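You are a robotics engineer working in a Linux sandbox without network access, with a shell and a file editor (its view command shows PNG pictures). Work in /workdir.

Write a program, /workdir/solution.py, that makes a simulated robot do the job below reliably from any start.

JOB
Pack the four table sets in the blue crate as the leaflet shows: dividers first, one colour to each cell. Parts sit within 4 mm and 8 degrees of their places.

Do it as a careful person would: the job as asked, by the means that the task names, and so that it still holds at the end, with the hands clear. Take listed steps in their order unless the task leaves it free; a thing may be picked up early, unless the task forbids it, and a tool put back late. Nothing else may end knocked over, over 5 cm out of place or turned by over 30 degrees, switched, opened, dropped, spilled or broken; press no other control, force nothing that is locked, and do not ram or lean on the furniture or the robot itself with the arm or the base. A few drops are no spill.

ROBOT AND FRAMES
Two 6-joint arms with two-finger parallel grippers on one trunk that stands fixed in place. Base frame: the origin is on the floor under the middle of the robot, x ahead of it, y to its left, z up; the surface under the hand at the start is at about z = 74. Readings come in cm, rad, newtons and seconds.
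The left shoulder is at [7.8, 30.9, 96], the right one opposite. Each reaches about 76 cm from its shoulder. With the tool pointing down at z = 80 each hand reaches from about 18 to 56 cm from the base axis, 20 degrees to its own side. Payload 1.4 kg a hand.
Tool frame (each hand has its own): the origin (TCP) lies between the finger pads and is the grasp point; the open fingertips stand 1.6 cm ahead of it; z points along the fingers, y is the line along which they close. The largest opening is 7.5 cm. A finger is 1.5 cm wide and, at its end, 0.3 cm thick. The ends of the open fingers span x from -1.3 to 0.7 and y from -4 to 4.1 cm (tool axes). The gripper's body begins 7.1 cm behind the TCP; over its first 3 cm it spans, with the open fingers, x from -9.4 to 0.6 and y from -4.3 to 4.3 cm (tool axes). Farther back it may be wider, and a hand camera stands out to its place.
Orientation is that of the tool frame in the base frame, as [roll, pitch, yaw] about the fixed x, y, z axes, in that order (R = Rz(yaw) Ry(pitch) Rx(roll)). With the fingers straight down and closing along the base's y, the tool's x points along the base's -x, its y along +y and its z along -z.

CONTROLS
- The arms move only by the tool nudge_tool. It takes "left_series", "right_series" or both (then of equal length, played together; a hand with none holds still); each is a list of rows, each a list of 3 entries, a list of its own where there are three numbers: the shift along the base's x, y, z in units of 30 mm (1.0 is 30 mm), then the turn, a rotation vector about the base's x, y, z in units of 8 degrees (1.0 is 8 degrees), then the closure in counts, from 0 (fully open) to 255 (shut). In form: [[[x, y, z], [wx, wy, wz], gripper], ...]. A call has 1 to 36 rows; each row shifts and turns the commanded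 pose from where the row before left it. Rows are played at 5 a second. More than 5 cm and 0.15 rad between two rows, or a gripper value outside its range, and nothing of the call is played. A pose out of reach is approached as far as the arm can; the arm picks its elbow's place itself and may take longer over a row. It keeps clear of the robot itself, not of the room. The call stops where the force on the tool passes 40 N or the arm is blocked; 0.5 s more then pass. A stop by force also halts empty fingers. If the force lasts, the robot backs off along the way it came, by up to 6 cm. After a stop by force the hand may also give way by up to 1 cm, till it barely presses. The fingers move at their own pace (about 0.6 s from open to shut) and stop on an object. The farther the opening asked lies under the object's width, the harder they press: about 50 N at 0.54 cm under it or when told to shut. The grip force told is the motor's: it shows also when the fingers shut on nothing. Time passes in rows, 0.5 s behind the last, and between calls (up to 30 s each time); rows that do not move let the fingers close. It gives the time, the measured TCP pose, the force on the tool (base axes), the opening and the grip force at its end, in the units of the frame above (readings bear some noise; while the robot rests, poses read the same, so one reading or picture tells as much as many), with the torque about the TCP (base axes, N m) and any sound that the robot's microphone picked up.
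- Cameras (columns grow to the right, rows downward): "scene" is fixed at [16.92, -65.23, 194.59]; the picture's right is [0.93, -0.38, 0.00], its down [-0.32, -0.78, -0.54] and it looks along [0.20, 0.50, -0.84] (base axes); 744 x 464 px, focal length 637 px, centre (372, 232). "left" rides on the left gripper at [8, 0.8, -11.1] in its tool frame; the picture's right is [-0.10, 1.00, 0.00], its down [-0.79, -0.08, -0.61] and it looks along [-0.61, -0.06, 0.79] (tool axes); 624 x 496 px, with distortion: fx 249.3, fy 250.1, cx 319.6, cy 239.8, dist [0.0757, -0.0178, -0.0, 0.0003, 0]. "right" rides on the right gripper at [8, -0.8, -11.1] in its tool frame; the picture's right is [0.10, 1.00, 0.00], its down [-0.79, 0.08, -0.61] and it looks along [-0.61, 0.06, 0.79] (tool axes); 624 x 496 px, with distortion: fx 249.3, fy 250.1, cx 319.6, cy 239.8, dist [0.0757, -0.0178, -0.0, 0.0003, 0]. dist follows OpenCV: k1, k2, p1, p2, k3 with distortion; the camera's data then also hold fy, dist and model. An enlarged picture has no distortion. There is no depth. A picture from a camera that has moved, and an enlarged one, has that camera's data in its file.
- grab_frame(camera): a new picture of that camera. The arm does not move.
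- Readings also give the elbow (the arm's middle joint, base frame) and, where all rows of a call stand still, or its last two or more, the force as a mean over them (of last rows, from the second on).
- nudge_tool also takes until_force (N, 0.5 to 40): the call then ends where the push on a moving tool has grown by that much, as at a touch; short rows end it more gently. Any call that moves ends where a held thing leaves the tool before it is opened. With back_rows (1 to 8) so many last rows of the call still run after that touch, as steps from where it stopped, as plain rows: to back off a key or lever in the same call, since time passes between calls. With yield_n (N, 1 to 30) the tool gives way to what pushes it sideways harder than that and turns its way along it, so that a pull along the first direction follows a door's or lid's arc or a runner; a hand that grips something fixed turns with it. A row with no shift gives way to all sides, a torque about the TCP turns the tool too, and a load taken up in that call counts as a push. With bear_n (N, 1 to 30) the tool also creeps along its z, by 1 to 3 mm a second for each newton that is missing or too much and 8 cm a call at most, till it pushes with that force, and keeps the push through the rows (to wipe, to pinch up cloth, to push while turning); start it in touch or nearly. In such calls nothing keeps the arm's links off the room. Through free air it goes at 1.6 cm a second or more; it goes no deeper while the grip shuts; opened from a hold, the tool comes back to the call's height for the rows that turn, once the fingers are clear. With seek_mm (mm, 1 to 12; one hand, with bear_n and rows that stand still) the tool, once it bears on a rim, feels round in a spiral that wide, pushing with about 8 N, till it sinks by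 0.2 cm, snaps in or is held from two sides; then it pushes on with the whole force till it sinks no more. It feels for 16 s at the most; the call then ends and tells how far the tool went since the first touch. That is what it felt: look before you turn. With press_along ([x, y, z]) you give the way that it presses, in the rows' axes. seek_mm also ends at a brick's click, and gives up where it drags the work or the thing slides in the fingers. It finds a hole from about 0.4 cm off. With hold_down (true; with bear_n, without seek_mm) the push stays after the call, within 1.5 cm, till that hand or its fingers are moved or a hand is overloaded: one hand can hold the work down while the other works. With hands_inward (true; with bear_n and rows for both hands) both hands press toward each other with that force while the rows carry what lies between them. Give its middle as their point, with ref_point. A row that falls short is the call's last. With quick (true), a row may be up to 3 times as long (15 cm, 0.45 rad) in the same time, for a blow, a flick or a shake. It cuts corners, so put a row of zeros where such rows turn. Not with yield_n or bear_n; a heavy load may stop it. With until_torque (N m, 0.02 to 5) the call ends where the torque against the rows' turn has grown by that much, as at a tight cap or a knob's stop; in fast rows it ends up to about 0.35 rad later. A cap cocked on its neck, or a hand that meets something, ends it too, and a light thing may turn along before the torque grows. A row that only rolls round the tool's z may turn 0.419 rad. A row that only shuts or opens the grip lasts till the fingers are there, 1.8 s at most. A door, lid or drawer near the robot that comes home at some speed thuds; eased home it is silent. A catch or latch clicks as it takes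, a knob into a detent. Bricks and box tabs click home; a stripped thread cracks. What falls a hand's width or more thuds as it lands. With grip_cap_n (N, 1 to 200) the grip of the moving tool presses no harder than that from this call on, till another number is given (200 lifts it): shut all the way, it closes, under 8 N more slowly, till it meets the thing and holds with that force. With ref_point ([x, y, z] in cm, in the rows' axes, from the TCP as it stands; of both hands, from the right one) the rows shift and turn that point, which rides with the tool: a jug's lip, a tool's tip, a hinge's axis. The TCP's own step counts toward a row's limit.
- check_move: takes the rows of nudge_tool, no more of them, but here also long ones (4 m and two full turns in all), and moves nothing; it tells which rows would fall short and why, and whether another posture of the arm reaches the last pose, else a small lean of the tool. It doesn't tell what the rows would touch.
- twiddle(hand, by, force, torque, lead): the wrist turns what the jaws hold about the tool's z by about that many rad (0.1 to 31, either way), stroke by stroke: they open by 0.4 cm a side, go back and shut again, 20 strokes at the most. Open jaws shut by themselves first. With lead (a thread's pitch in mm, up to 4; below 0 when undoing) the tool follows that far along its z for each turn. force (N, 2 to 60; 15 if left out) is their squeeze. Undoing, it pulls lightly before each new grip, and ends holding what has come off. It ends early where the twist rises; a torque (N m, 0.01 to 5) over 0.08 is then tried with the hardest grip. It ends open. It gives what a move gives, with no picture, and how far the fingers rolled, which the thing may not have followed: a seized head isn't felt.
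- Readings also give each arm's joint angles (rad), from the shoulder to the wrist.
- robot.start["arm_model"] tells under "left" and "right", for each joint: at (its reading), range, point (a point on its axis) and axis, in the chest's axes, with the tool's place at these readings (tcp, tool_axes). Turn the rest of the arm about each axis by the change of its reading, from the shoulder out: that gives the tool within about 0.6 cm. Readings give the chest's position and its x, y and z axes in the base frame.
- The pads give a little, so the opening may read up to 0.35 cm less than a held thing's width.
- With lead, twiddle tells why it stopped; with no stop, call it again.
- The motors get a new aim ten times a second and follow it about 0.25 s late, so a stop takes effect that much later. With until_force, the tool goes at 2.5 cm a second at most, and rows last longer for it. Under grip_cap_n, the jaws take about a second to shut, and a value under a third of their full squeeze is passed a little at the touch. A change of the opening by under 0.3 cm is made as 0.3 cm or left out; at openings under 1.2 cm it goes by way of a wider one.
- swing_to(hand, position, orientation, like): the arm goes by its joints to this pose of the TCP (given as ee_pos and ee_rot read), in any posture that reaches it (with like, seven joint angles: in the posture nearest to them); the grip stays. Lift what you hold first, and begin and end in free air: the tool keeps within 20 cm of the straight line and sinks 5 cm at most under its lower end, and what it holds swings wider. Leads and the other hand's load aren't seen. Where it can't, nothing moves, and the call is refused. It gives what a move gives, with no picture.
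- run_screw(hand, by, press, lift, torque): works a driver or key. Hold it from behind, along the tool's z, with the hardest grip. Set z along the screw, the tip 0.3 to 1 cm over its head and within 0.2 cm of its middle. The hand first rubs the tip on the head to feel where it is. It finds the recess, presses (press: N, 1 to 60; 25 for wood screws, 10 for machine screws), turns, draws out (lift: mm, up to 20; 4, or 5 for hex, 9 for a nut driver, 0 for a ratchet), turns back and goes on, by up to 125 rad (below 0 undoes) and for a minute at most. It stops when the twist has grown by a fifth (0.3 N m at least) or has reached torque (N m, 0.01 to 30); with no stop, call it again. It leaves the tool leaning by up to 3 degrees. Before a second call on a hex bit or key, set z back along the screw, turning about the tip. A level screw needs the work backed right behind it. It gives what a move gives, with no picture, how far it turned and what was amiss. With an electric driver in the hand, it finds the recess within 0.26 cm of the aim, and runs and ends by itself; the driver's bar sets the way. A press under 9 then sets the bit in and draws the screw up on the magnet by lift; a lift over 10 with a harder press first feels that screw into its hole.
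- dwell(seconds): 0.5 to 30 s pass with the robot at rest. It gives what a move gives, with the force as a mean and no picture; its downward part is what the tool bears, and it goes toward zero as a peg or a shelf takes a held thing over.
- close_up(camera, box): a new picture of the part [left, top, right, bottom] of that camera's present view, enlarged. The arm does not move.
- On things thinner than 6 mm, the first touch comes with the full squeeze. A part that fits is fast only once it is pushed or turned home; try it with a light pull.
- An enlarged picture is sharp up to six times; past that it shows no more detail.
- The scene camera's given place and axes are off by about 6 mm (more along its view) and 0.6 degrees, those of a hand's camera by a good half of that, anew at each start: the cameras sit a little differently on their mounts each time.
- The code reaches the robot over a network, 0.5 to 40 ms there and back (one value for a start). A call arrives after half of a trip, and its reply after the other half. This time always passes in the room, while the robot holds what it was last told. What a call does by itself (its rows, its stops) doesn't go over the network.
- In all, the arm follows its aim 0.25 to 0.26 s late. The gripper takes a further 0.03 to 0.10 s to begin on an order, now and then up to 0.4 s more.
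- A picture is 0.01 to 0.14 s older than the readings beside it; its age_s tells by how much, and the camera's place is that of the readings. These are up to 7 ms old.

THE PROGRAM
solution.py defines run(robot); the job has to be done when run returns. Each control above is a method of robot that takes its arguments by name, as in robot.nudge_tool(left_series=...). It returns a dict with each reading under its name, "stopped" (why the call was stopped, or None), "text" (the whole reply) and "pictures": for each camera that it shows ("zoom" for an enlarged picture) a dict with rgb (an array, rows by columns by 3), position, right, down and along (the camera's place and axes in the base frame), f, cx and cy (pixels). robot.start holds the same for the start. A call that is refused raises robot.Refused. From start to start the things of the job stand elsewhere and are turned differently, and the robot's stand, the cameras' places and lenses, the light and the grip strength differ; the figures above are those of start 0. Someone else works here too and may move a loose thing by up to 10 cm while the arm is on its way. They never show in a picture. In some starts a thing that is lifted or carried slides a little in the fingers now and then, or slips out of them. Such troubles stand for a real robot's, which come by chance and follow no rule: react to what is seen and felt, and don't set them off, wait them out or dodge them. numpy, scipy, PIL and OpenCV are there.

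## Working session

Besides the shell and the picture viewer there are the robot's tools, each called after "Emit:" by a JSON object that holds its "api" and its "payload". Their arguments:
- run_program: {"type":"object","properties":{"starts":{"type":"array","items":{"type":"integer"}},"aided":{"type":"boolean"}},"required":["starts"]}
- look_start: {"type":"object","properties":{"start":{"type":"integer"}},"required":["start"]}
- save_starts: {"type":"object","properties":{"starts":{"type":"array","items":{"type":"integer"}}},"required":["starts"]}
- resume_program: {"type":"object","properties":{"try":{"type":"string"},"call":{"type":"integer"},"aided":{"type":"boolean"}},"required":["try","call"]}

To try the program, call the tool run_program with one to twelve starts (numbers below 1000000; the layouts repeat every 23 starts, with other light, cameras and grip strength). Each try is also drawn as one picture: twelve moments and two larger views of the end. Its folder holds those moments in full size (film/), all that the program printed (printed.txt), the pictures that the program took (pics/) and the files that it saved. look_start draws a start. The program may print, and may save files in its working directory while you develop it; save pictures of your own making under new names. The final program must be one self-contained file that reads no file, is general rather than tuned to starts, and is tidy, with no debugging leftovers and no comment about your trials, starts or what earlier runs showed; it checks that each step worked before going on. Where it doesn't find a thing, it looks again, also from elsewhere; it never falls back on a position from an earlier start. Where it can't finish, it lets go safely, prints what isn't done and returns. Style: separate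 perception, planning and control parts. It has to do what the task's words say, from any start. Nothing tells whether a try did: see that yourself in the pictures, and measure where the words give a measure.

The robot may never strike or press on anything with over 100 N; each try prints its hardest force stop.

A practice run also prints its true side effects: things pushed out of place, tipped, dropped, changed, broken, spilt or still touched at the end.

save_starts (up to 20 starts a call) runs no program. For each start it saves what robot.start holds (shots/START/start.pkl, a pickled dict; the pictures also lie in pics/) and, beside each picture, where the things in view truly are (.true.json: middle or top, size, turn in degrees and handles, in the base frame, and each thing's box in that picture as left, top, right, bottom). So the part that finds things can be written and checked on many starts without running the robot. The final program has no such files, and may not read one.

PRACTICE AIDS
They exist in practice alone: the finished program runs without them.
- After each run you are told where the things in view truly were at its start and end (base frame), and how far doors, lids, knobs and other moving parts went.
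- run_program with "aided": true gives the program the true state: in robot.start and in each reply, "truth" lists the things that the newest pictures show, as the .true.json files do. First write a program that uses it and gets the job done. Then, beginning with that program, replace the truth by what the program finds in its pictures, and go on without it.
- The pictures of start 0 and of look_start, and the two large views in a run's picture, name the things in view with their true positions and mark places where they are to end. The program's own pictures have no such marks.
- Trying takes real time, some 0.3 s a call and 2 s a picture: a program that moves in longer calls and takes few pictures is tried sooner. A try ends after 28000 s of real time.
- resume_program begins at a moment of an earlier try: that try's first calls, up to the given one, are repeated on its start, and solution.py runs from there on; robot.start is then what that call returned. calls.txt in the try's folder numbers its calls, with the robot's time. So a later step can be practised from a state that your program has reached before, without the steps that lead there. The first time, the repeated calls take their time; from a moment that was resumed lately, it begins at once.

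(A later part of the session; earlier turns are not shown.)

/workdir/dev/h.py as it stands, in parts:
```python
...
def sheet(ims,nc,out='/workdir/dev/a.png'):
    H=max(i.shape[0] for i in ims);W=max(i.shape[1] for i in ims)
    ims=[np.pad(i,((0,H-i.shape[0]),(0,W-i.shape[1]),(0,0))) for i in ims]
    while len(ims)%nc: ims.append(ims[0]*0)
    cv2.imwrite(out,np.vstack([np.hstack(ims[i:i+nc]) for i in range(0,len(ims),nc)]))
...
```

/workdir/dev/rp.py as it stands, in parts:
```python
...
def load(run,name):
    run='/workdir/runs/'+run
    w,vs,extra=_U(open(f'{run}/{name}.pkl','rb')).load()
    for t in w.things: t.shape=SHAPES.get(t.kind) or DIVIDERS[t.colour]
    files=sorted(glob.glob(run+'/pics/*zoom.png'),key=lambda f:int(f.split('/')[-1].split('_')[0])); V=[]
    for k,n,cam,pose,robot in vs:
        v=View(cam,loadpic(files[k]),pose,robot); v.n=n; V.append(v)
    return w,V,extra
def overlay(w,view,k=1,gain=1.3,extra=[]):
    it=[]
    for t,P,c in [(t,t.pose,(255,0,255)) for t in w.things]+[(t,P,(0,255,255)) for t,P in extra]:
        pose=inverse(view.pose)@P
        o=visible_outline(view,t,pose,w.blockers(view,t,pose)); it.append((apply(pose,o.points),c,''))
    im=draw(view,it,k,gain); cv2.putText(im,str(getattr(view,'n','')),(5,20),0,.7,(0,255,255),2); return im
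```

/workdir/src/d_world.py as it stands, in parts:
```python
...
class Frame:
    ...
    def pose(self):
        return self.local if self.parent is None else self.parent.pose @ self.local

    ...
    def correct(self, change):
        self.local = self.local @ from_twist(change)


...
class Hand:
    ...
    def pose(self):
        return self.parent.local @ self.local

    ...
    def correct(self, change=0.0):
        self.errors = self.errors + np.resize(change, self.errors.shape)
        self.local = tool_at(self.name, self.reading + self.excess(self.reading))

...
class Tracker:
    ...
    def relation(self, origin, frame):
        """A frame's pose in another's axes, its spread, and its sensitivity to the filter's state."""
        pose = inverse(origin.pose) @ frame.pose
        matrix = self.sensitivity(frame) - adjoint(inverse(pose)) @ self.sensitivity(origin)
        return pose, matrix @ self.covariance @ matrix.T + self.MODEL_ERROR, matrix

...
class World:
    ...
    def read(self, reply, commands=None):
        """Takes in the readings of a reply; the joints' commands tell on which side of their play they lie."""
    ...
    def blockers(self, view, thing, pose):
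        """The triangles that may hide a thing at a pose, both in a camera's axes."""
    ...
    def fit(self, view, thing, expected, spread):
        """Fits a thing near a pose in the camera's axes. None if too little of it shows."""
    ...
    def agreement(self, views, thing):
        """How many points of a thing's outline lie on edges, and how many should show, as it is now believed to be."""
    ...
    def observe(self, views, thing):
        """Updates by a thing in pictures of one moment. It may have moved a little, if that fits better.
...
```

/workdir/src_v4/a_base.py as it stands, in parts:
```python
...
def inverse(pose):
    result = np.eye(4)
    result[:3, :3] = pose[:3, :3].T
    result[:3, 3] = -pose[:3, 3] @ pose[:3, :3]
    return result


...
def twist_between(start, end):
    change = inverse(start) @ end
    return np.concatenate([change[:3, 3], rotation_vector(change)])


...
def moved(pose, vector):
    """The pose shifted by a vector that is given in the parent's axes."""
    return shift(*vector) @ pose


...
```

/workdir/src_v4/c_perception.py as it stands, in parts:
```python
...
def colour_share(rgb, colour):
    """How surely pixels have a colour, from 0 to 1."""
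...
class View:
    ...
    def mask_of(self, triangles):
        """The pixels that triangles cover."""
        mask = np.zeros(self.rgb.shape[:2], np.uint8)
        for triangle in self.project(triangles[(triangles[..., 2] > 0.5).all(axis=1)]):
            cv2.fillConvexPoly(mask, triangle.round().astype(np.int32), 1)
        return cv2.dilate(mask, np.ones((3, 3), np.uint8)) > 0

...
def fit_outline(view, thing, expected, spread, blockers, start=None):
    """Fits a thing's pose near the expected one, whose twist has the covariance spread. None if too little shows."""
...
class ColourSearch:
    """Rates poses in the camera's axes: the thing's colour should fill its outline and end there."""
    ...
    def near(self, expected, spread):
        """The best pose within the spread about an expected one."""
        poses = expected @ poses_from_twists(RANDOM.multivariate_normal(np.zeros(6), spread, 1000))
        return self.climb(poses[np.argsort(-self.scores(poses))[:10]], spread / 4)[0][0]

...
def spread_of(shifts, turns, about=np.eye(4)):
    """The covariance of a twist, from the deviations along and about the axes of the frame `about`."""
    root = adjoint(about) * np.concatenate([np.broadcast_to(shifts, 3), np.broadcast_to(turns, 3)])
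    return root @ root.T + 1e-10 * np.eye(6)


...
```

```bash
cd /workdir && cat dev/tile.py dev/rp.py; ls runs/023_start106/pics | head -24; cd runs/023_start106; python3 - <<'E'
import cv2,glob,numpy as np
fs=sorted(glob.glob('pics/*zoom*.png'))[2:6]+['ov012.jpg','ov014.jpg']
ims=[cv2.resize(cv2.imread(f),(560,445)) for f in fs]
cv2.imwrite('/tmp/t.jpg',np.vstack([np.hstack(ims[:3]),np.hstack(ims[3:])]))
E
```

```text
import sys,cv2,numpy as np
out=sys.argv[1]; nc=int(sys.argv[2]); sc=float(sys.argv[3])
ims=[cv2.imread(f) for f in sys.argv[4:]]
H=max(i.shape[0] for i in ims);W=max(i.shape[1] for i in ims)
o=[]
for f,i in zip(sys.argv[4:],ims):
    c=np.zeros((H,W,3),np.uint8);c[:i.shape[0],:i.shape[1]]=i
    if sc!=1:c=cv2.resize(c,None,fx=sc,fy=sc,interpolation=cv2.INTER_AREA if sc<1 else cv2.INTER_CUBIC)
    cv2.putText(c,f.split('/')[-1][:-4],(3,14),0,0.45,(0,255,255),1)
    o.append(c)
while len(o)%nc:o.append(np.zeros_like(o[0]))
cv2.imwrite(out,np.vstack([np.hstack(o[i:i+nc]) for i in range(0,len(o),nc)]))
exec(open('/workdir/dev/h.py').read())
class _U(pickle.Unpickler):
    def find_class(s,m,n):
        return globals()[n] if n in globals() and not m.startswith(('numpy','scipy','coll')) else super().find_class(m,n)
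def load(run,name):
    run='/workdir/runs/'+run
    w,vs,extra=_U(open(f'{run}/{name}.pkl','rb')).load()
    for t in w.things: t.shape=SHAPES.get(t.kind) or DIVIDERS[t.colour]
    files=sorted(glob.glob(run+'/pics/*zoom.png'),key=lambda f:int(f.split('/')[-1].split('_')[0])); V=[]
    for k,n,cam,pose,robot in vs:
        v=View(cam,loadpic(files[k]),pose,robot); v.n=n; V.append(v)
    return w,V,extra
def overlay(w,view,k=1,gain=1.3,extra=[]):
    it=[]
    for t,P,c in [(t,t.pose,(255,0,255)) for t in w.things]+[(t,P,(0,255,255)) for t,P in extra]:
        pose=inverse(view.pose)@P
        o=visible_outline(view,t,pose,w.blockers(view,t,pose)); it.append((apply(pose,o.points),c,''))
    im=draw(view,it,k,gain); cv2.putText(im,str(getattr(view,'n','')),(5,20),0,.7,(0,255,255),2); return im
000_left.json
000_left.png
000_right.json
000_right.png
000_scene.json
000_scene.png
001_zoom.json
001_zoom.png
002_zoom.json
002_zoom.png
008_zoom.json
008_zoom.png
010_zoom.json
010_zoom.png
015_zoom.json
015_zoom.png
018_zoom.json
018_zoom.png
020_zoom.json
020_zoom.png
021_zoom.json
021_zoom.png
024_zoom.json
024_zoom.png
```

View /tmp/t.jpg

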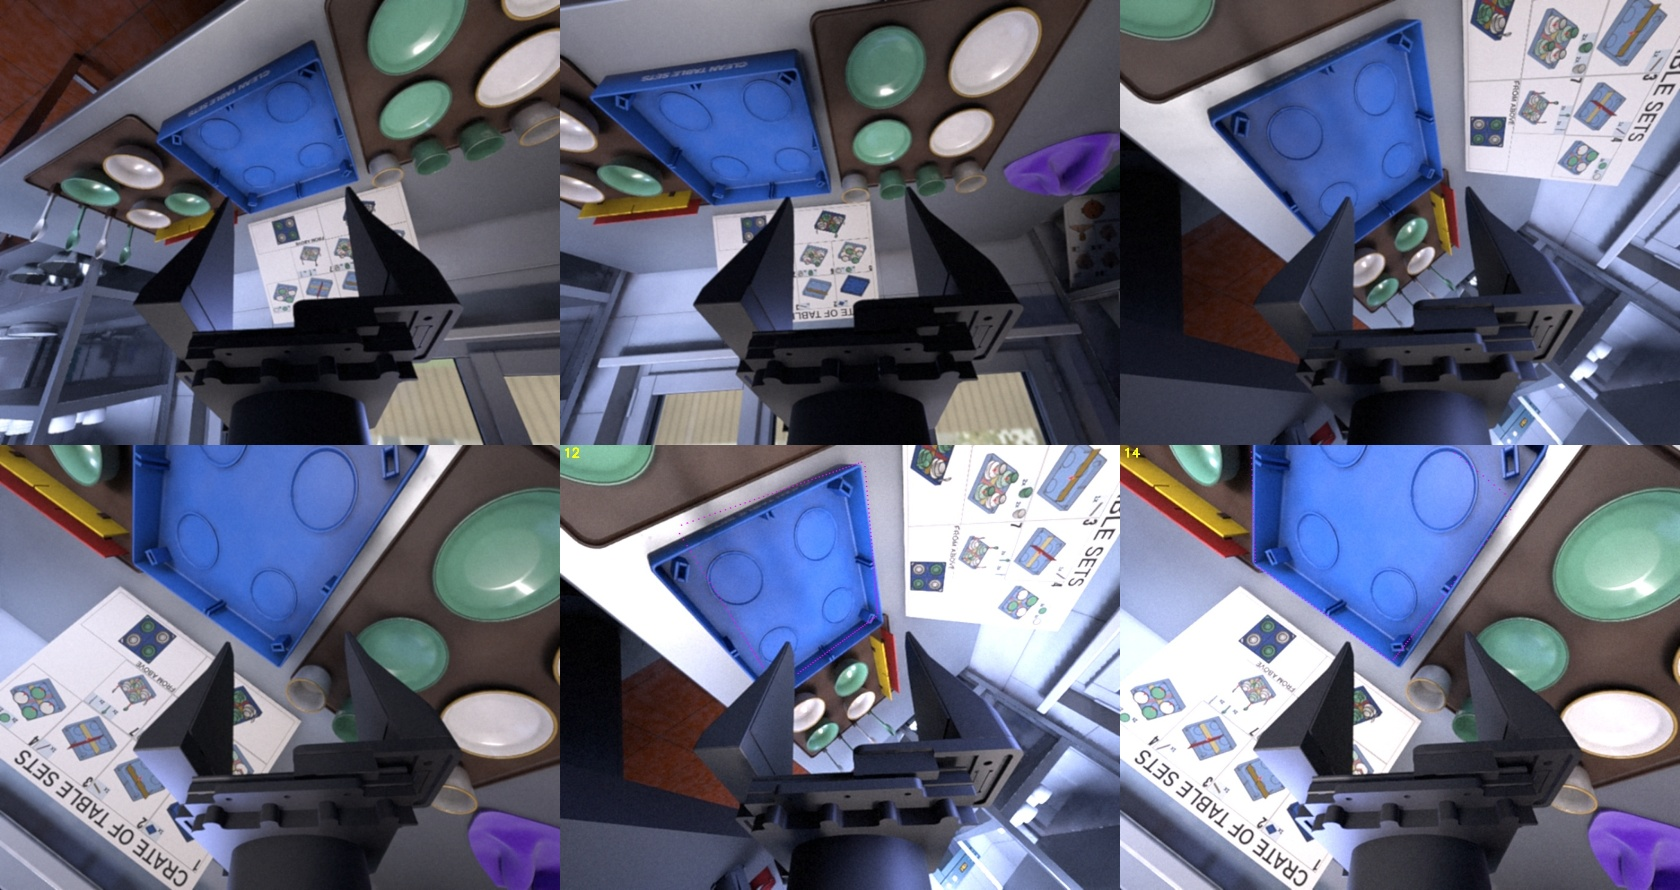

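```bash
cd /workdir && cat dev/h.py | head -30; cat > /tmp/a.py <<'E'
exec(open('/workdir/dev/rp.py').read())
w,V,ex=load('023_start106','w009')
print(w.crate.pose.round(3))
v=V[0]
print(w.observe(V,w.crate), w.agreement(V,w.crate), w.hands['left'].errors[0].round(3), w.crate.pose[:3,3])
w,V,ex=load('023_start106','w012')
v=V[0]
print(w.crate.pose.round(3), w.hands['left'].errors[0].round(3))
e,sp,_=w.tracker.relation(w.cameras['left'],w.crate)
print(np.sqrt(np.diag(sp)))
bl=w.blockers(v,w.crate,e)
for k in range(4):
    s=fit_outline(v,w.crate,e,sp,bl); print('first',s.quality,s.count,s.surprise,twist_between(e,s.pose).round(2))
    search = ColourSearch(v, w.crate, e[2, 3], v.mask_of(v.robot))
    st=search.near(e,sp)
    s=fit_outline(v,w.crate,e,sp,bl,st); print('second',s.quality,s.count,s.surprise,twist_between(e,s.pose).round(2),twist_between(e,st).round(2))
print(w.observe(V,w.crate), w.agreement(V,w.crate), w.hands['left'].errors[0].round(3), w.crate.pose[:3,3])
w,V,ex=load('023_start106','w472') if 0 else load('023_start106',sorted(glob.glob('/workdir/runs/023_start106/w*.pkl'))[-1][-8:-4])
print('final',w.hands['left'].errors[0].round(3), w.hands['right'].errors[0].round(3),w.crate.pose[:3,3])
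E
python3 /tmp/a.py; ls runs/023_start106/w0[01]*
```

```text
import sys,glob,json,pickle,time,os
os.environ['OMP_NUM_THREADS']='1';os.environ['OPENBLAS_NUM_THREADS']='1'
for _f in sorted(glob.glob('/workdir/src/[a-y]_*.py')): exec(compile(open(_f).read(),_f,'exec'))
np.set_printoptions(precision=2,suppress=True,linewidth=170)
def undist(p):
    p=dict(p)
    if p.get('dist') is not None:
        K=np.array([[p['f'],0,p['cx']],[0,p['fy'],p['cy']],[0,0,1]]);K2=K.copy();K2[1,1]=p['f']
        p['rgb']=cv2.undistort(np.ascontiguousarray(p['rgb']),K,np.array(p['dist']),None,K2)
    return p
def loadpic(f):
    j=json.load(open(f[:-3]+'json')); j['rgb']=cv2.imread(f)[:,:,::-1]; return undist(j)
def draw(view,items,k=2,gain=1.3):
    im=cv2.resize(np.clip(view.rgb[:,:,::-1]*gain,0,255).astype(np.uint8),None,fx=k,fy=k,interpolation=cv2.INTER_CUBIC)
    for pts,col,txt in items:
        u=(view.project(pts)+.5)*k-.5
        for p in u: cv2.circle(im,(int(p[0]*16),int(p[1]*16)),14,col,-1,cv2.LINE_AA,4)
        if txt and len(u): cv2.putText(im,txt,tuple(u.mean(0).astype(int)),0,.45,(0,255,255),1)
    return im
def overlay(w,view,k=2,txt={},gain=1.3):
    it=[]
    for t in w.things:
        pose=inverse(w.cameras[view.camera].pose)@t.pose
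        o=visible_outline(view,t,pose,w.blockers(view.camera,t,pose)); it.append((apply(pose,o.points),(255,0,255),txt.get(t,'')))
    return draw(view,it,k,gain)
def sheet(ims,nc,out='/workdir/dev/a.png'):
    H=max(i.shape[0] for i in ims);W=max(i.shape[1] for i in ims)
    ims=[np.pad(i,((0,H-i.shape[0]),(0,W-i.shape[1]),(0,0))) for i in ims]
    while len(ims)%nc: ims.append(ims[0]*0)
    cv2.imwrite(out,np.vstack([np.hstack(ims[i:i+nc]) for i in range(0,len(ims),nc)]))
[[ 0.96  0.26  0.   60.68]
 [-0.26  0.96  0.    8.54]
 [ 0.    0.    1.   74.  ]
 [ 0.    0.    0.    1.  ]]
True (np.float64(121.81031036376953), 170) [ 0.03 -0.03 -0.06  0.04  0.06 -0.07] [61.04  7.57 73.99]
[[ 0.99  0.16 -0.   54.14]
 [-0.16  0.99  0.   10.6 ]
 [ 0.   -0.    1.   74.  ]
 [ 0.    0.    0.    1.  ]] [ 0.04  0.01 -0.01 -0.01  0.05 -0.06]
[0.55 0.57 0.46 0.01 0.01 0.01]
first 0.7461502 158 41.88633390559621 [-0.31 -2.18  0.39 -0.06 -0.02  0.  ]
second 0.64890903 157 45.412702064778465 [-0.38 -1.67  0.38 -0.05 -0.03  0.02] [-1.83 -1.59 -0.43 -0.05  0.02  0.03]
first 0.75293934 158 41.91330385290374 [-0.3  -2.18  0.39 -0.06 -0.02  0.  ]
second 0.70675665 158 62.86573628844044 [ 0.19 -2.58  0.05 -0.07 -0.01 -0.  ] [ 0.48 -2.49  0.34 -0.03 -0.01 -0.02]
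first 0.74599236 158 41.89397890799872 [-0.31 -2.18  0.39 -0.06 -0.02  0.  ]
second 0.7232621 158 58.50926146633295 [ 0.05 -2.41  0.15 -0.07 -0.01 -0.  ] [ 0.21 -2.42  0.71 -0.03 -0.01 -0.02]
first 0.7536995 158 41.90276195381138 [-0.31 -2.18  0.39 -0.06 -0.02  0.  ]
second 0.7150824 159 86.15094274546506 [ 0.31 -2.5  -0.01 -0.08 -0.   -0.01] [ 0.44 -2.45  0.88 -0.03 -0.01 -0.05]
True (np.float64(114.16062927246094), 158) [ 0.03  0.03 -0.01 -0.03  0.02 -0.09] [54.79  9.35 74.04]
final [ 0.02  0.01  0.    0.08  0.04 -0.01] [-0.04  0.01  0.02  0.06 -0.01 -0.01] [49.59 11.13 74.  ]
runs/023_start106/w009.pkl
runs/023_start106/w012.pkl
runs/023_start106/w014.pkl
runs/023_start106/w016.pkl
runs/023_start106/w017.pkl
runs/023_start106/w019.pkl
```

```bash
cd /workdir && cat > /tmp/a.py <<'E'
exec(open('/workdir/dev/rp.py').read())
W,_,ex=load('023_start106',sorted(glob.glob('/workdir/runs/023_start106/w*.pkl'))[-1][-8:-4])
W0,_,_=load('023_start106','w068') if os.path.exists('/workdir/runs/023_start106/w068.pkl') else load('023_start106','w034')
ims=[]
for n in ('w009','w012','w014','w016'):
    w,V,ex=load('023_start106',n); v=V[0]
    h=w.hands['left']; h.errors=W.hands['left'].errors; h.parent.local=W.hands['left'].parent.local; h.correct(); w.cameras['left'].local=W.cameras['left'].local
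    w.crate.local=moved(W.crate.local,-1.1*X); v.pose=w.cameras['left'].pose
    e=inverse(v.pose)@w.crate.pose
    s=w.fit(v,w.crate,e,spread_of(0.5,0.02)); print(n,s.quality,s.count,s.surprise)
    ims+=[overlay(w,v,extra=[(w.crate,v.pose@s.pose)]), cv2.cvtColor((colour_share(v.rgb,'blue')*255).astype(np.uint8),cv2.COLOR_GRAY2BGR)]
sheet(ims[:4],2,'/tmp/t.jpg')
E
python3 /tmp/a.py; for r in runs/02*; do echo $r $(grep " look " $r/log.txt | head -14 | grep -oE "[lrs]:[0-9]+/[0-9]+" | tr '\n' ' '); done; grep -n "def lookouts" -A32 src/e_planning.py
```

```text
w009 0.98244864 172 2.65072987589031
w012 0.9354839 155 1.5357642973538186
w014 0.95454544 110 1.9510845086404838
w016 0.9931507 146 2.1632257628603413
runs/020_start16 l:138/146 l:130/139 l:104/114 s:115/115 l:103/107 l:28/28 l:114/120 l:0/0 s:48/48 s:162/163 r:145/164 r:0/0 r:0/0 r:0/0
runs/020_start3 l:129/134 l:139/159 l:88/97 s:0/0 l:36/37 l:67/71 l:37/61 l:34/34 s:0/0 r:154/156 r:154/161 r:150/151 s:86/86 r:57/57
runs/021_start50 l:115/122 l:149/153 l:140/149 s:171/174 l:139/142 l:65/65 l:58/59 l:0/0 s:44/44 s:107/110 r:27/27 r:0/0 r:0/0 r:0/0
runs/021_start54 l:100/113 l:130/139 l:124/128 s:155/156 l:48/48 l:24/24 l:36/38 l:0/0 s:75/76 r:148/148 r:130/131 r:132/150 s:97/98 r:63/63
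runs/022_start56 l:106/106 l:125/125 l:156/157 s:113/113 l:106/111 l:44/49 l:51/51 l:62/66 s:64/64 r:131/132 r:122/130 r:126/129 s:122/123 r:153/155
runs/022_start66 l:153/161 l:100/117 l:120/121 s:118/118 l:66/66 l:41/41 l:95/97 l:0/0 s:55/55 s:142/142 r:66/67 r:0/0 r:0/0 r:0/0
runs/022_start73 l:116/119 l:123/137 l:105/106 s:157/162 l:79/82 l:32/34 l:0/0 l:24/26 s:43/43 s:176/176 r:163/165 r:0/0 r:0/0 r:0/0
runs/022_start83 l:142/147 l:118/123 l:119/130 s:141/143 l:114/124 l:59/67 l:54/54 l:41/41 s:0/0 r:140/144 r:169/176 r:146/147 s:176/176 r:49/50
runs/023_start106 l:29/159 l:81/125 l:47/160 s:133/137 l:59/71 l:4/66 l:48/48 l:0/0 s:17/22 r:102/103 r:105/106 r:105/106 s:176/176 r:67/67
runs/023_start47 l:135/138 l:119/122 l:130/137 s:164/165 l:67/70 l:76/83 l:0/0 l:0/0 s:76/76 s:176/176 r:84/85 r:29/29 r:28/28 r:81/85
runs/023_start62 l:123/132 l:140/140 l:151/156 s:163/171 l:124/128 l:88/89 l:30/30 l:0/0 s:65/66 s:170/176 r:105/105 r:0/0 r:0/0 r:0/0
runs/023_start96 l:113/117 l:126/136 l:106/107 s:146/148 l:81/85 l:31/33 l:77/77 l:27/27 s:54/54 s:158/158 r:62/62 r:0/0 r:0/0 r:52/53
378:def lookouts():
379-    """Drawn-in postures from which the hands' cameras scan the table, for as long as nothing on it is known."""
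380-    return [(name, folded(outward))
381-            for name, outward in (('left', -20), ('left', 0), ('left', -45), ('right', -40), ('left', 25), ('right', -10))]
382-
383-
384-@functools.cache
385-def high_postures(name):
386-    """A stock of postures high above the table, each with the frame of its line of sight."""
387-    postures = RANDOM.uniform((-1.3, -0.5, 0.7, 0.3, 0.5, -1.8), (1.1, 0.9, 2.3, 1.33, 2.65, 1.8), (25000, 6))
388-    tools = np.array([tool_at(name, q) for q in postures])
389-    high = tools[:, 2, 3] > CRUISING_Z
390-    return postures[high], tools[high] @ SIGHT
391-
392-
393-def sight_postures(hand, target, distances, aside):
394-    """Readings at which a hand's camera has a target at most an angle aside, each with the camera's place."""
395-    postures, eyes = high_postures(hand.name)
396-    seen = np.einsum('nji,nj->ni', eyes[:, :3, :3], target - eyes[:, :3, 3])
397-    facing = (abs(unit(seen)[:, :2]) < np.sin([5 * DEG, aside])).all(axis=1)
398-    facing &= (distances[0] < seen[:, 2]) & (seen[:, 2] < distances[1])
399-    return [(q - hand.excess(q), eye[:3, 3]) for q, eye in zip(postures[facing], eyes[facing])]
400-
401-
402-def viewpoint(hand, surroundings, target, used):
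403-    """A posture from which a hand's camera sees a target: steeply, and unlike the used ones."""
404-    def cost(option):
405-        q, eye = option
406-        novelty = min([np.linalg.norm((q - other) * (1.5, 1, 1, 1, 1, 0.5)) for other in used] + [1.0])
407-        return 0.4 / (novelty + 0.01) - 2.5 * unit(eye - target)[2] + 0.1 * np.linalg.norm(q - hand.reading)
408-
409-    options = sorted(sight_postures(hand, target, (29, 42), 14 * DEG), key=cost)
410-    return next((q for q, _ in options if surroundings.arm_clearance(hand, q, FULL_GAP, limit=4) > 3.5), None)
```

View /tmp/t.jpg

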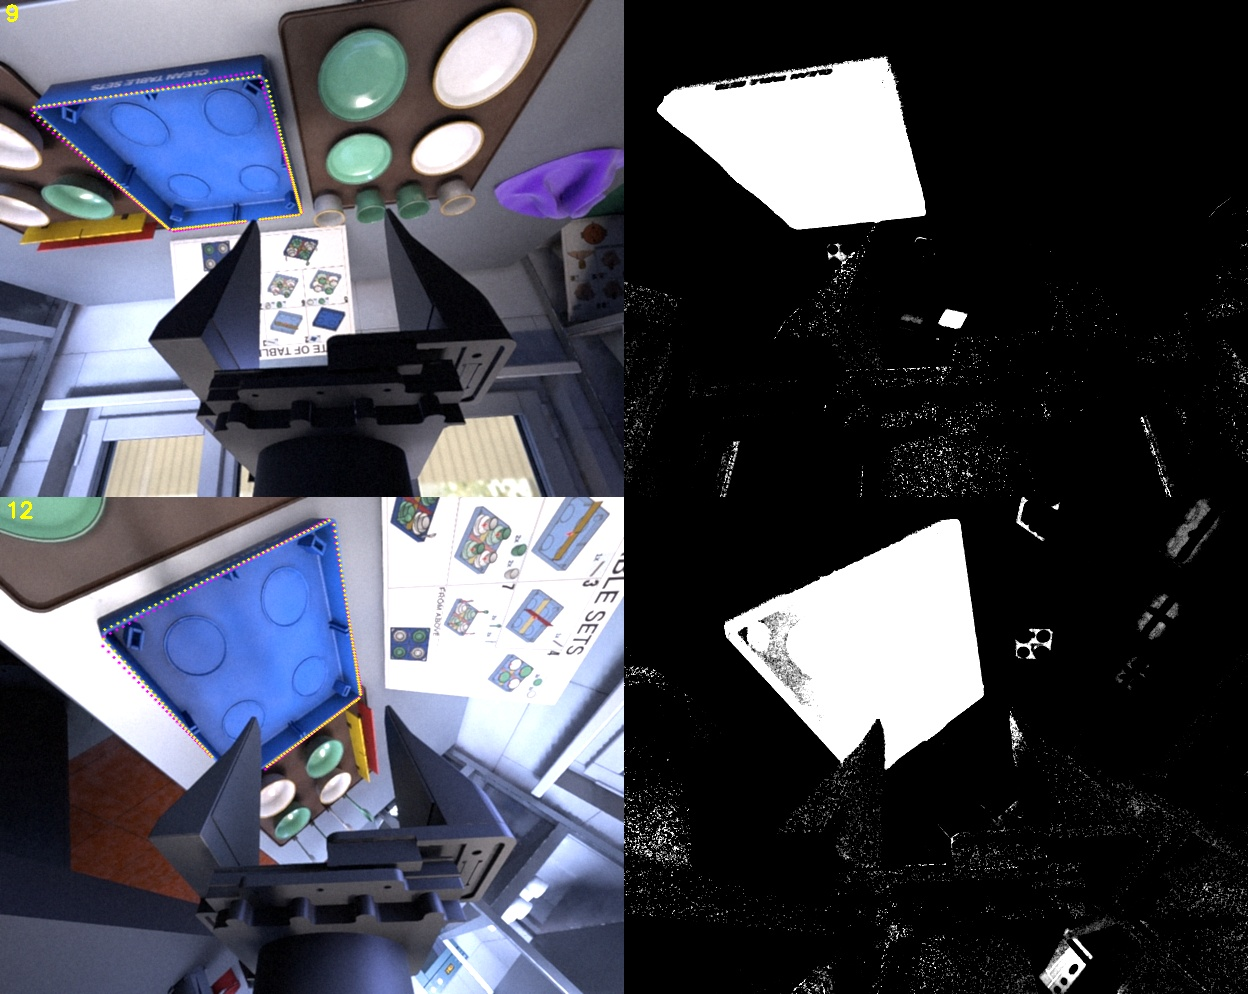

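```bash
cd /workdir && sed -n 1,377p src/e_planning.py; sed -n 411,445p src/e_planning.py
```

```text
# ======================================================================================================
# PLANNING
# ======================================================================================================

LIFT, CRUISING_Z = 6.5, TABLE_Z + 17.5
CLIP_PLAY = 10 * DEG
FINGERS_DOWN = turn('y', math.pi)
FINGER_APEX, FINGER_WEDGE = np.array([FINGER_FRONT, 0, 2.73]), 41.4 * DEG

# ------------------------------------------------------------------------------------------------------
# The leaflet: where each part belongs, in the crate's axes
# ------------------------------------------------------------------------------------------------------

ALLOWED_DISTANCE, ALLOWED_ANGLE = 0.4, 8 * DEG
CELL_COLOURS = {(1, 1): 'green', (1, -1): 'white', (-1, 1): 'white', (-1, -1): 'green'}
FOOT_HEIGHTS = {'dish': Crate.FLOOR, 'bowl': Crate.FLOOR + 0.5, 'cup': Crate.FLOOR + 1.3}


class Place(Frame):
    def __init__(self, crate, kind, colour, local):
        super().__init__(local, crate)
        self.kind, self.colour, self.attempts = kind, colour, 0


def leaflet_steps(crate):
    """The places to be filled, step by step."""
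    steps = [[Place(crate, 'divider', 'yellow', shift(z=Crate.FLOOR) @ turn('z', 90 * DEG))],
             [Place(crate, 'divider', 'red', shift(z=Crate.FLOOR))]]
    for kind, height in FOOT_HEIGHTS.items():
        steps.append([Place(crate, kind, colour, shift(x * Crate.CELL, y * Crate.CELL, height))
                      for (x, y), colour in CELL_COLOURS.items()])
    steps.append([Place(crate, 'spoon', colour,
                        shift(x * Crate.POCKET, y * Crate.POCKET, Crate.FLOOR) @ turn('z', math.atan2(y, x)))
                  for (x, y), colour in CELL_COLOURS.items()])
    return steps


def symmetries(thing):
    """The turns about its z that leave a thing looking the same."""
    count = 24 if thing.round else 2 if thing.kind == 'divider' else 1
    return [turn('z', 2 * math.pi * k / count) for k in range(count)]


def misfit(thing, place):
    """How far a thing is off a place, as a share of what the job allows."""
    offset = inverse(place.pose) @ thing.pose
    distance = np.linalg.norm(apply(offset, thing.shape.middle) - thing.shape.middle)
    angle = min(np.linalg.norm(rotation_vector(offset @ spin)) for spin in symmetries(thing))
    return max(distance / ALLOWED_DISTANCE, (tilt_of(offset) if thing.round else angle) / ALLOWED_ANGLE)


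# ------------------------------------------------------------------------------------------------------
# Grasps
# ------------------------------------------------------------------------------------------------------

# The tool's pose in a part's axes as the fingers close and once they have squared the part; from how far they come;
# the gap that they come and leave with; how much less than the best the grasp is liked for taking the part and for
# setting it down; and how the part stands in its place when it is let go.
Grasp = namedtuple('Grasp', 'closing holding standoff entry_gap exit_gap take_cost set_cost release',
                   defaults=[np.eye(4)])
FLIPS = np.eye(4), turn('z', math.pi)


def degrees(*values):
    return np.array(values) * DEG


def pinch(depth, tilt):
    """The tool reaching down over an edge that runs along x, tilted along the edge toward its camera."""
    apex_depth = depth + 1.33 * math.cos(tilt - 24 * DEG)
    sideways = apex_depth * (math.tan(tilt) + math.tan(tilt - FINGER_WEDGE)) / 2
    return shift(sideways, 0, -apex_depth) @ FINGERS_DOWN @ turn('y', -tilt) @ shift(*-FINGER_APEX)


def tilt_cost(tilt):
    return ((tilt - 8 * DEG) / (30 * DEG)) ** 2


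def divider_grasps():
    """Pinches of the top edge. Where the arm can't stand upright, the fingers close on the strip at a lean."""
    for offset, tilt, lean in itertools.product((2.5, -2.5, -5, -7.5, -10), degrees(8, 22, 35, 45),
                                                degrees(*np.arange(-25, 26, 2.5))):
        depth = 1.9 if abs(lean) < 12 * DEG else 1.4
        closing = (shift(offset, 0, 4.2 - depth) @ turn('x', lean) @ shift(0, depth * math.sin(lean) / 2, depth)
                   @ pinch(depth, tilt))
        yield Grasp(closing, shift(offset, 0, 4.2) @ pinch(depth, tilt), 4, 2.2 + abs(lean), 1.8,
                    tilt_cost(tilt) / 3 + (offset / 15) ** 2 + (lean / (6 * DEG)) ** 2,
                    1.5 * tilt_cost(tilt) + (offset / 7) ** 2)


def spoon_grasps():
    """Pinches of the head, between its hollow and its back or from edge to edge."""
    for tilt, flip in itertools.product(degrees(-10, 5, 20, 33, 43, 52, 62), FLIPS):
        reach = flip @ FINGERS_DOWN @ turn('y', -tilt)
        pose = shift(0.39, 0, 10.2) @ turn('y', 2.6 * DEG) @ turn('z', 90 * DEG) @ reach @ shift(0.9, 0, 0.9)
        yield Grasp(pose, pose, 6.5, 4.0, 3.6, 0, tilt_cost(tilt))
        pose = shift(-0.1, 0, 10.2) @ reach @ shift(0.7, 0, 0)
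        yield Grasp(pose, pose, 5.5, 6.8, 6.4, 1.8, tilt_cost(tilt))


def cup_grasps(shape):
    for tilt in degrees(0, 12, 24, 35, 44, 50, 55):
        pose = shift(z=shape.rim_z) @ pinch(1.3, tilt)
        yield Grasp(pose, pose, 4, FULL_GAP, 6.8, tilt_cost(tilt) / 2, tilt_cost(tilt) ** 2)


def wall_grasps(shape, flare, depth, raises, recoil):
    """Pinches of a flared wall. The fingers may need their side of the vessel raised to have room in a cell.

    As the vessel touches down, the soft wrist gives way by recoil."""
    rim, foot = shift(0, shape.rim_radius, shape.rim_z), shift(y=-shape.wall[0, 0])
    for tilt, flip, upright, raised in itertools.product(degrees(5, 20, 32), FLIPS, (0, 0.4, 0.8), raises):
        closing, holding = (rim @ turn('x', -lean) @ flip @ pinch(depth, tilt) for lean in ((1 - upright) * flare, flare))
        yield Grasp(closing, holding, 4, 1.9, 2.3 if raised else 1.5, upright + upright ** 2,
                    tilt_cost(tilt) + (raised - raises[0]) / (10 * DEG),
                    shift(y=-recoil) @ foot @ turn('x', raised) @ inverse(foot))


GRASPS = {'divider': list(divider_grasps()), 'spoon': list(spoon_grasps()), 'cup': list(cup_grasps(SHAPES['cup'])),
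          'bowl': list(wall_grasps(SHAPES['bowl'], 14 * DEG, 1.7, degrees(0), 0.1)),
          'dish': list(wall_grasps(SHAPES['dish'], 33 * DEG, 1.1, degrees(15, 22), 0))}


# ------------------------------------------------------------------------------------------------------
# Free space
# ------------------------------------------------------------------------------------------------------

class Obstacles:
    """Points to keep clear of, above the table."""

    def __init__(self, bodies, clouds=()):
        self.points = np.concatenate([apply(pose, shape.cloud) for pose, shape in bodies] + list(clouds))
        self.tree = KDTree(self.points)

    def clearance(self, bodies, limit=2.0):
        """The least distance of (pose, shape) pairs from everything, up to a limit."""
        for pose, shape in bodies:
            limit = min(limit, (shape.corners @ pose[2, :3]).min() + pose[2, 3] - TRAY_Z)
            near = self.tree.query_ball_point(apply(pose, shape.middle), shape.radius + max(limit, 0))
            if near and limit > 0:
                points = apply(inverse(pose), self.points[near])
                limit = min(solid.distance(points, limit) for solid in shape.solids)
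        return limit

    def arm_clearance(self, hand, q, gap, load=None, limit=2.0):
        """The clearance of an arm, also from its own base, and of the thing that it holds."""
        bodies = hand.bodies(q, gap)
        if load is not None:
            bodies.insert(0, (bodies[2][0] @ load.local, load.shape))
        corners = np.concatenate([apply(pose, shape.corners) for pose, shape in bodies[:-3]]) - arm_base(hand.name)
        return self.clearance(bodies, min(limit, np.hypot(corners[:, 0], corners[:, 1]).min() - 10))


def surroundings_of(world, ignored=(), arms=()):
    """The things, the robot's shelf, the leaflet that leans back behind the crate, and some arms as they stand."""
    clouds = [box(np.arange(SHELF[0][1], 12, -1), np.arange(*SHELF[1]), np.linspace(*SHELF[2], 5))]
    if world.crate is not None:
        y, z = np.meshgrid(np.arange(-24, 24.1), np.arange(36.0))
        foot = world.crate.pose[0, 3] + Crate.HALF + 1
        foot = min(foot + 4, max([foot] + [apply(thing.pose, thing.shape.corners)[:, 0].max()
                                           for thing in world.things if not thing.holder]))
        clouds.append(np.stack([foot + 0.3 * z, world.crate.pose[1, 3] + y, TABLE_Z + z], axis=2).reshape(-1, 3))
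    return Obstacles([(thing.pose, thing.shape) for thing in world.things if thing not in ignored]
                     + [body for hand in arms for body in hand.bodies(hand.reading, hand.gap)], clouds)


def plan_path(hand, surroundings, goal, gap, load=None):
    """Joint readings that lead to a goal, arching up and drawing in no more than it takes to keep clear."""
    start = hand.reading
    shares = np.linspace(0, 1, 3 + int(max(abs(goal - start) * (50, 45, 35, 25, 18, 16)) / 1.5))
    wanted = 0.9 * min(surroundings.arm_clearance(hand, q, gap, load) for q in (start, goal))
    wanted = wanted + (1.8 - wanted) * ramp(np.minimum(shares, 1 - shares) * len(shares), 1, 5)
    arch = np.sin(ramp(np.minimum(shares, 1 - shares), 0, 0.25) * math.pi / 2)
    best = -math.inf, None
    for rise, fold in ((0, 0), (0.06, 0), (0.12, 0), (0.2, 0), (0.08, 0.3), (0.12, -0.3), (0.2, 0.3), (0.35, 0),
                       (0.35, -0.3), (0.35, 0.4), (0.2, 0.7), (0.5, 0.7)):
        detour = np.array([0, -rise - fold / 2, fold, rise - fold / 2, 0, 0])
        path = np.clip(start + shares[:, None] * (goal - start) + arch[:, None] * detour, JOINT_LOW, JOINT_HIGH)
        spare = 0.0
        for q, distance in zip(path[1:-1], wanted[1:-1]):
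            spare = min(spare, surroundings.arm_clearance(hand, q, gap, load) - distance)
            if spare <= best[0]:
                break
        if spare > best[0]:
            best = spare, path
        if spare >= 0:
            break
    return best[1]


# ------------------------------------------------------------------------------------------------------
# Routes: from where a part is to where it belongs
# ------------------------------------------------------------------------------------------------------

# A grasp as one hand applies it somewhere, with the tool's pose in the room.
Hold = namedtuple('Hold', 'cost hand grasp tool', defaults=[None] * 3)
# The holds with which a part is taken and then set down at a stop. With different hands, it is handed over.
Route = namedtuple('Route', 'cost take put stop', defaults=[None] * 3)
# A handover: the pose of the giver's tool in the room, that of the taker's on the part, and the taker's next hold.
Meeting = namedtuple('Meeting', 'giving taking put')
NO_HOLD, NO_ROUTE = Hold(math.inf), Route(math.inf)
REGRIP_COST = 2.0
MEETING_POSES = [shift(37, 0, CRUISING_Z) @ turn('z', yaw) @ turn('x', lean) for yaw, lean
                 in itertools.product(degrees(*range(0, 360, 18)), degrees(0, -20, 20, -45, 45, -70, 70))]


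def ground_distance(one, other):
    return np.linalg.norm((one.pose - other.pose)[:2, 3])


def by_cost(options):
    return sorted((option for option in options if option[0] < math.inf), key=lambda option: option[0])


def way_out(tool):
    """The direction in which fingers leave a part: as near to straight up as the plane between them allows."""
    return unit(Z - tool[2, 1] * tool[:3, 1])


def way_up(thing, tool):
    """The direction in which a part is drawn from its place."""
    return way_out(tool) if thing.kind == 'divider' else Z


def eased(thing, tool):
    """Where a tool goes before it draws a part out. A divider that leans too far jams in its clips, so the hand
    first swings upright about its wrist, and the tray slides along a little."""
    lean = math.asin(tool[2, 1]) if thing.kind == 'divider' and thing.upright else 0.0
    swing = (lean - np.clip(lean, -CLIP_PLAY, CLIP_PLAY)) * unit(np.cross(Z, tool[:3, 1]))
    wrist = shift(*(tool @ TOOL_TO_WRIST)[:3, 3])
    swung = wrist @ from_twist([0, 0, 0, *swing]) @ inverse(wrist) @ tool
    return moved(swung, (tool - swung)[2, 3] * Z)


def posture_cost(hand, tool, approaches):
    """How awkward a tool pose and the ways to it are; infinite if impossible. A straight arm can't be aimed well."""
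    room, elbow = 1.0, math.pi
    for approach in (0 * Z, *approaches):
        q = hand.reading_for(moved(tool, approach))
        room, elbow = min(room, joint_room(q)), min(elbow, q[2])
        if room < 0.035:
            return math.inf
    return 1.5 * ramp(room, 0.3, 0.035) ** 2 + 10 * ramp(elbow, 0.95, 0.4) ** 2


class Router:
    """Plans how one thing gets from where it is to a goal."""

    def __init__(self, world, thing):
        self.hands, self.thing, self.spins = list(world.hands.values()), thing, symmetries(thing)
        self.surroundings = surroundings_of(world, [thing])
        self.grasps = sorted(GRASPS[thing.kind], key=lambda grasp: grasp.take_cost + grasp.set_cost)

    def best_route(self, goal, rests):
        """The route to a goal, or to one of some rests if it pays to get a new grasp there."""
        best = self.direct(self.thing, goal)
        for rest in rests if best.cost > 2 * REGRIP_COST else ():
            limit = min(best.cost, 50) - REGRIP_COST
            first = self.direct(self.thing, rest, 0.1, Route(limit))
            second = self.direct(rest, goal, 1.0, Route(limit - first.cost))
            if second.take:
                best = first._replace(cost=first.cost + second.cost + REGRIP_COST)
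        return self.from_hand_to_hand(goal, best) if self.thing.kind == 'divider' else best

    def direct(self, start, goal, care=1.0, best=NO_ROUTE):
        """The best route with one grasp, if it beats the best so far; care tells how much accuracy matters."""
        for grasp, hand in itertools.product(self.grasps, self.hands):
            if grasp.take_cost + care * grasp.set_cost < best.cost:
                take = self.taking(hand, grasp, start)
                if take.cost + care * grasp.set_cost < best.cost:
                    put = self.setting(hand, grasp, goal, care)
                    if take.cost + put.cost < best.cost:
                        best = Route(take.cost + put.cost, take, put, goal)
        return best

    def from_hand_to_hand(self, goal, best):
        """The best route with a handover, if it beats the best so far."""
        for giver, taker in itertools.permutations(self.hands):
            takes = by_cost(self.taking(giver, grasp, self.thing) for grasp in self.grasps
                            if grasp.take_cost + REGRIP_COST < best.cost)
            puts = self.receivable(taker, goal) if takes else []
            for take in takes:
                meeting = self.meeting(giver, take.grasp.holding,
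                                       [put for put in puts if take.cost + put.cost + REGRIP_COST < best.cost])
                if meeting:
                    best = Route(take.cost + meeting.put.cost + REGRIP_COST, take, meeting.put, goal)
        return best

    def taking(self, hand, grasp, start):
        if start is self.thing and start.holder:
            held = hand is start.holder and grasp is start.grasp
            return Hold(grasp.take_cost, hand, grasp, hand.pose) if held else NO_HOLD
        pose = start.slack_pose if start is self.thing else start.pose
        tools = [pose @ spin @ grasp.closing for spin in self.spins]
        return self.best_hold(hand, grasp, tools, grasp.entry_gap, grasp.take_cost)

    def setting(self, hand, grasp, goal, care=1.0):
        tools = [goal.pose @ spin @ grasp.release @ grasp.holding for spin in self.spins]
        return self.best_hold(hand, grasp, tools, grasp.exit_gap, care * grasp.set_cost)

    def best_hold(self, hand, grasp, tools, gap, grasp_cost):
        """The best of several tool poses, by posture and by clearance."""
        best, clear = NO_HOLD, self.surroundings.clearance
        ways = [(LIFT * way_up(self.thing, tool), grasp.standoff * way_out(tool)) for tool in tools]
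        for cost, tool in by_cost((posture_cost(hand, tool, way), tool) for tool, way in zip(tools, ways)):
            if cost + grasp_cost >= best.cost:
                break
            bodies = hand.bodies(hand.reading_for(tool), gap)
            clearance = min(clear(bodies[:2], 1.0), clear(bodies[2:]) / 2 - 0.15)
            cost += grasp_cost + 3 * ramp(clearance, 0.8, 0.0) ** 2
            if clearance > 0.02 and cost < best.cost:
                best = Hold(cost, hand, grasp, tool)
        return best

    def receivable(self, taker, goal):
        """The holds at a goal whose grasps suit a thing that the other hand holds fast."""
        return by_cost(self.setting(taker, grasp, goal) for grasp in self.grasps
                       if np.allclose(grasp.closing, grasp.holding))

    def meeting(self, giver, holding, puts):
        """The handover for the first of some holds that allows one; holding is the giver's pose on the thing."""
        given = Obstacles(giver.head(shift(z=200) @ holding, 2.0))
        for put, spin in itertools.product(puts, self.spins):
            grips = {giver: holding, put.hand: spin @ put.grasp.holding}
            if given.clearance(put.hand.head(shift(z=200) @ grips[put.hand], put.grasp.entry_gap), 4.0) < 3.5:
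                continue
            for _, pose in by_cost((self.meeting_cost(pose, grips), pose) for pose in MEETING_POSES):
                one, other = (hand.bodies(hand.reading_for(pose @ grip), 2.0) for hand, grip in grips.items())
                if min(Obstacles(one).clearance(other, 4.0), self.surroundings.clearance(one + other, 4.0)) > 3:
                    return Meeting(pose @ holding, grips[put.hand], put)
        return None

    @staticmethod
    def meeting_cost(pose, grips):
        cost = 0.3 * tilt_of(pose)
        for hand, grip in grips.items():
            if cost < math.inf:
                cost += posture_cost(hand, pose @ grip, [LIFT * way_out(pose @ grip)])
        return cost


Errand = namedtuple('Errand', 'thing place route')


def share_out(world, things, places, rests):
    """Shares like things out among their places. One that is at a place already stays there."""
    costs, errands = np.zeros((len(things), len(places))), {}
    for (i, thing), (j, place) in itertools.product(enumerate(things), enumerate(places)):
        errands[i, j] = Errand(thing, place, Router(world, thing).best_route(place, rests))
        costs[i, j] = min(30, errands[i, j].route.cost) - 20 * (ground_distance(thing, place) < 4)
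    return [errands[pair] for pair in zip(*linear_sum_assignment(costs))]


def most_urgent(errands):
    """The errand for a thing in hand or misplaced, or else the hardest one whose place no other needs as a rest."""
    def urgency(errand):
        needed = any(ground_distance(other.route.stop, errand.place) < 4 for other in errands if other is not errand)
        return (bool(errand.thing.holder), errand.thing.in_crate, not needed, -errand.place.attempts,
                errand.route.cost)

    return max(errands, key=urgency, default=None)


# ------------------------------------------------------------------------------------------------------
# Postures to look from
# ------------------------------------------------------------------------------------------------------

# The line of sight that passes clear of the fingers, as the z axis of a frame on the tool.
SIGHT = shift(8.0, 0, -11.1) @ turn('y', -14 * DEG)


def folded(outward):
    return np.array([-outward * DEG, -0.25, 1.95, 0.95, math.pi / 2, 0])




def watching_posture(world, hand, worker, postures, target):
    """A posture from which a hand watches a target, clear of the other arm on its way through some postures.

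    It should look across the worker's own line of sight, past the worker, and not block the scene camera's view."""
    way = [q for start, end in zip([worker.reading] + postures, postures) for q in np.linspace(start, end, 5)]
    busy = Obstacles([body for q in way for body in worker.bodies(q, FULL_GAP)[2:]])
    surroundings = surroundings_of(world)
    probes, across = target + np.vstack([0 * Z, 3.5 * circle(6)]), tool_at(worker.name, postures[-1])[:3, 1]

    def hidden(eye, arm, q):
        return behind(probes - eye, triangles_from(shift(*eye), arm.bodies(q, FULL_GAP)[2:]), 0).mean()

    def view_cost(q, eye):
        sight = unit(eye - target)
        return (np.linalg.norm(eye - target) / 50 - sight[2] + ramp(abs(sight @ across), 0.45, 0)
                + 2 * hidden(eye, worker, postures[-1]) + 0.15 * np.linalg.norm(q - hand.reading)
                + 0.4 * (q is not hand.reading))

    options = sight_postures(hand, target, (36, 65), 25 * DEG)
    if (abs(unit(apply(inverse(hand.pose @ SIGHT), target)) - Z) < (0.2, 0.55, 0.2)).all():
        options.append((hand.reading, (hand.pose @ SIGHT)[:3, 3]))
    best = math.inf, folded(70)
    for cost, q in sorted(((view_cost(*option), option[0]) for option in options), key=lambda option: option[0]):
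        if cost < best[0] and surroundings.arm_clearance(hand, q, FULL_GAP, limit=4) > 3:
            room = busy.clearance(hand.bodies(q, FULL_GAP), 13)
            cost += ramp(room, 13, 7) + 0.7 * hidden(world.cameras['scene'].pose[:3, 3], hand, q)
            if room > 7 and cost < best[0]:
                best = cost, q
    return best[1]
```

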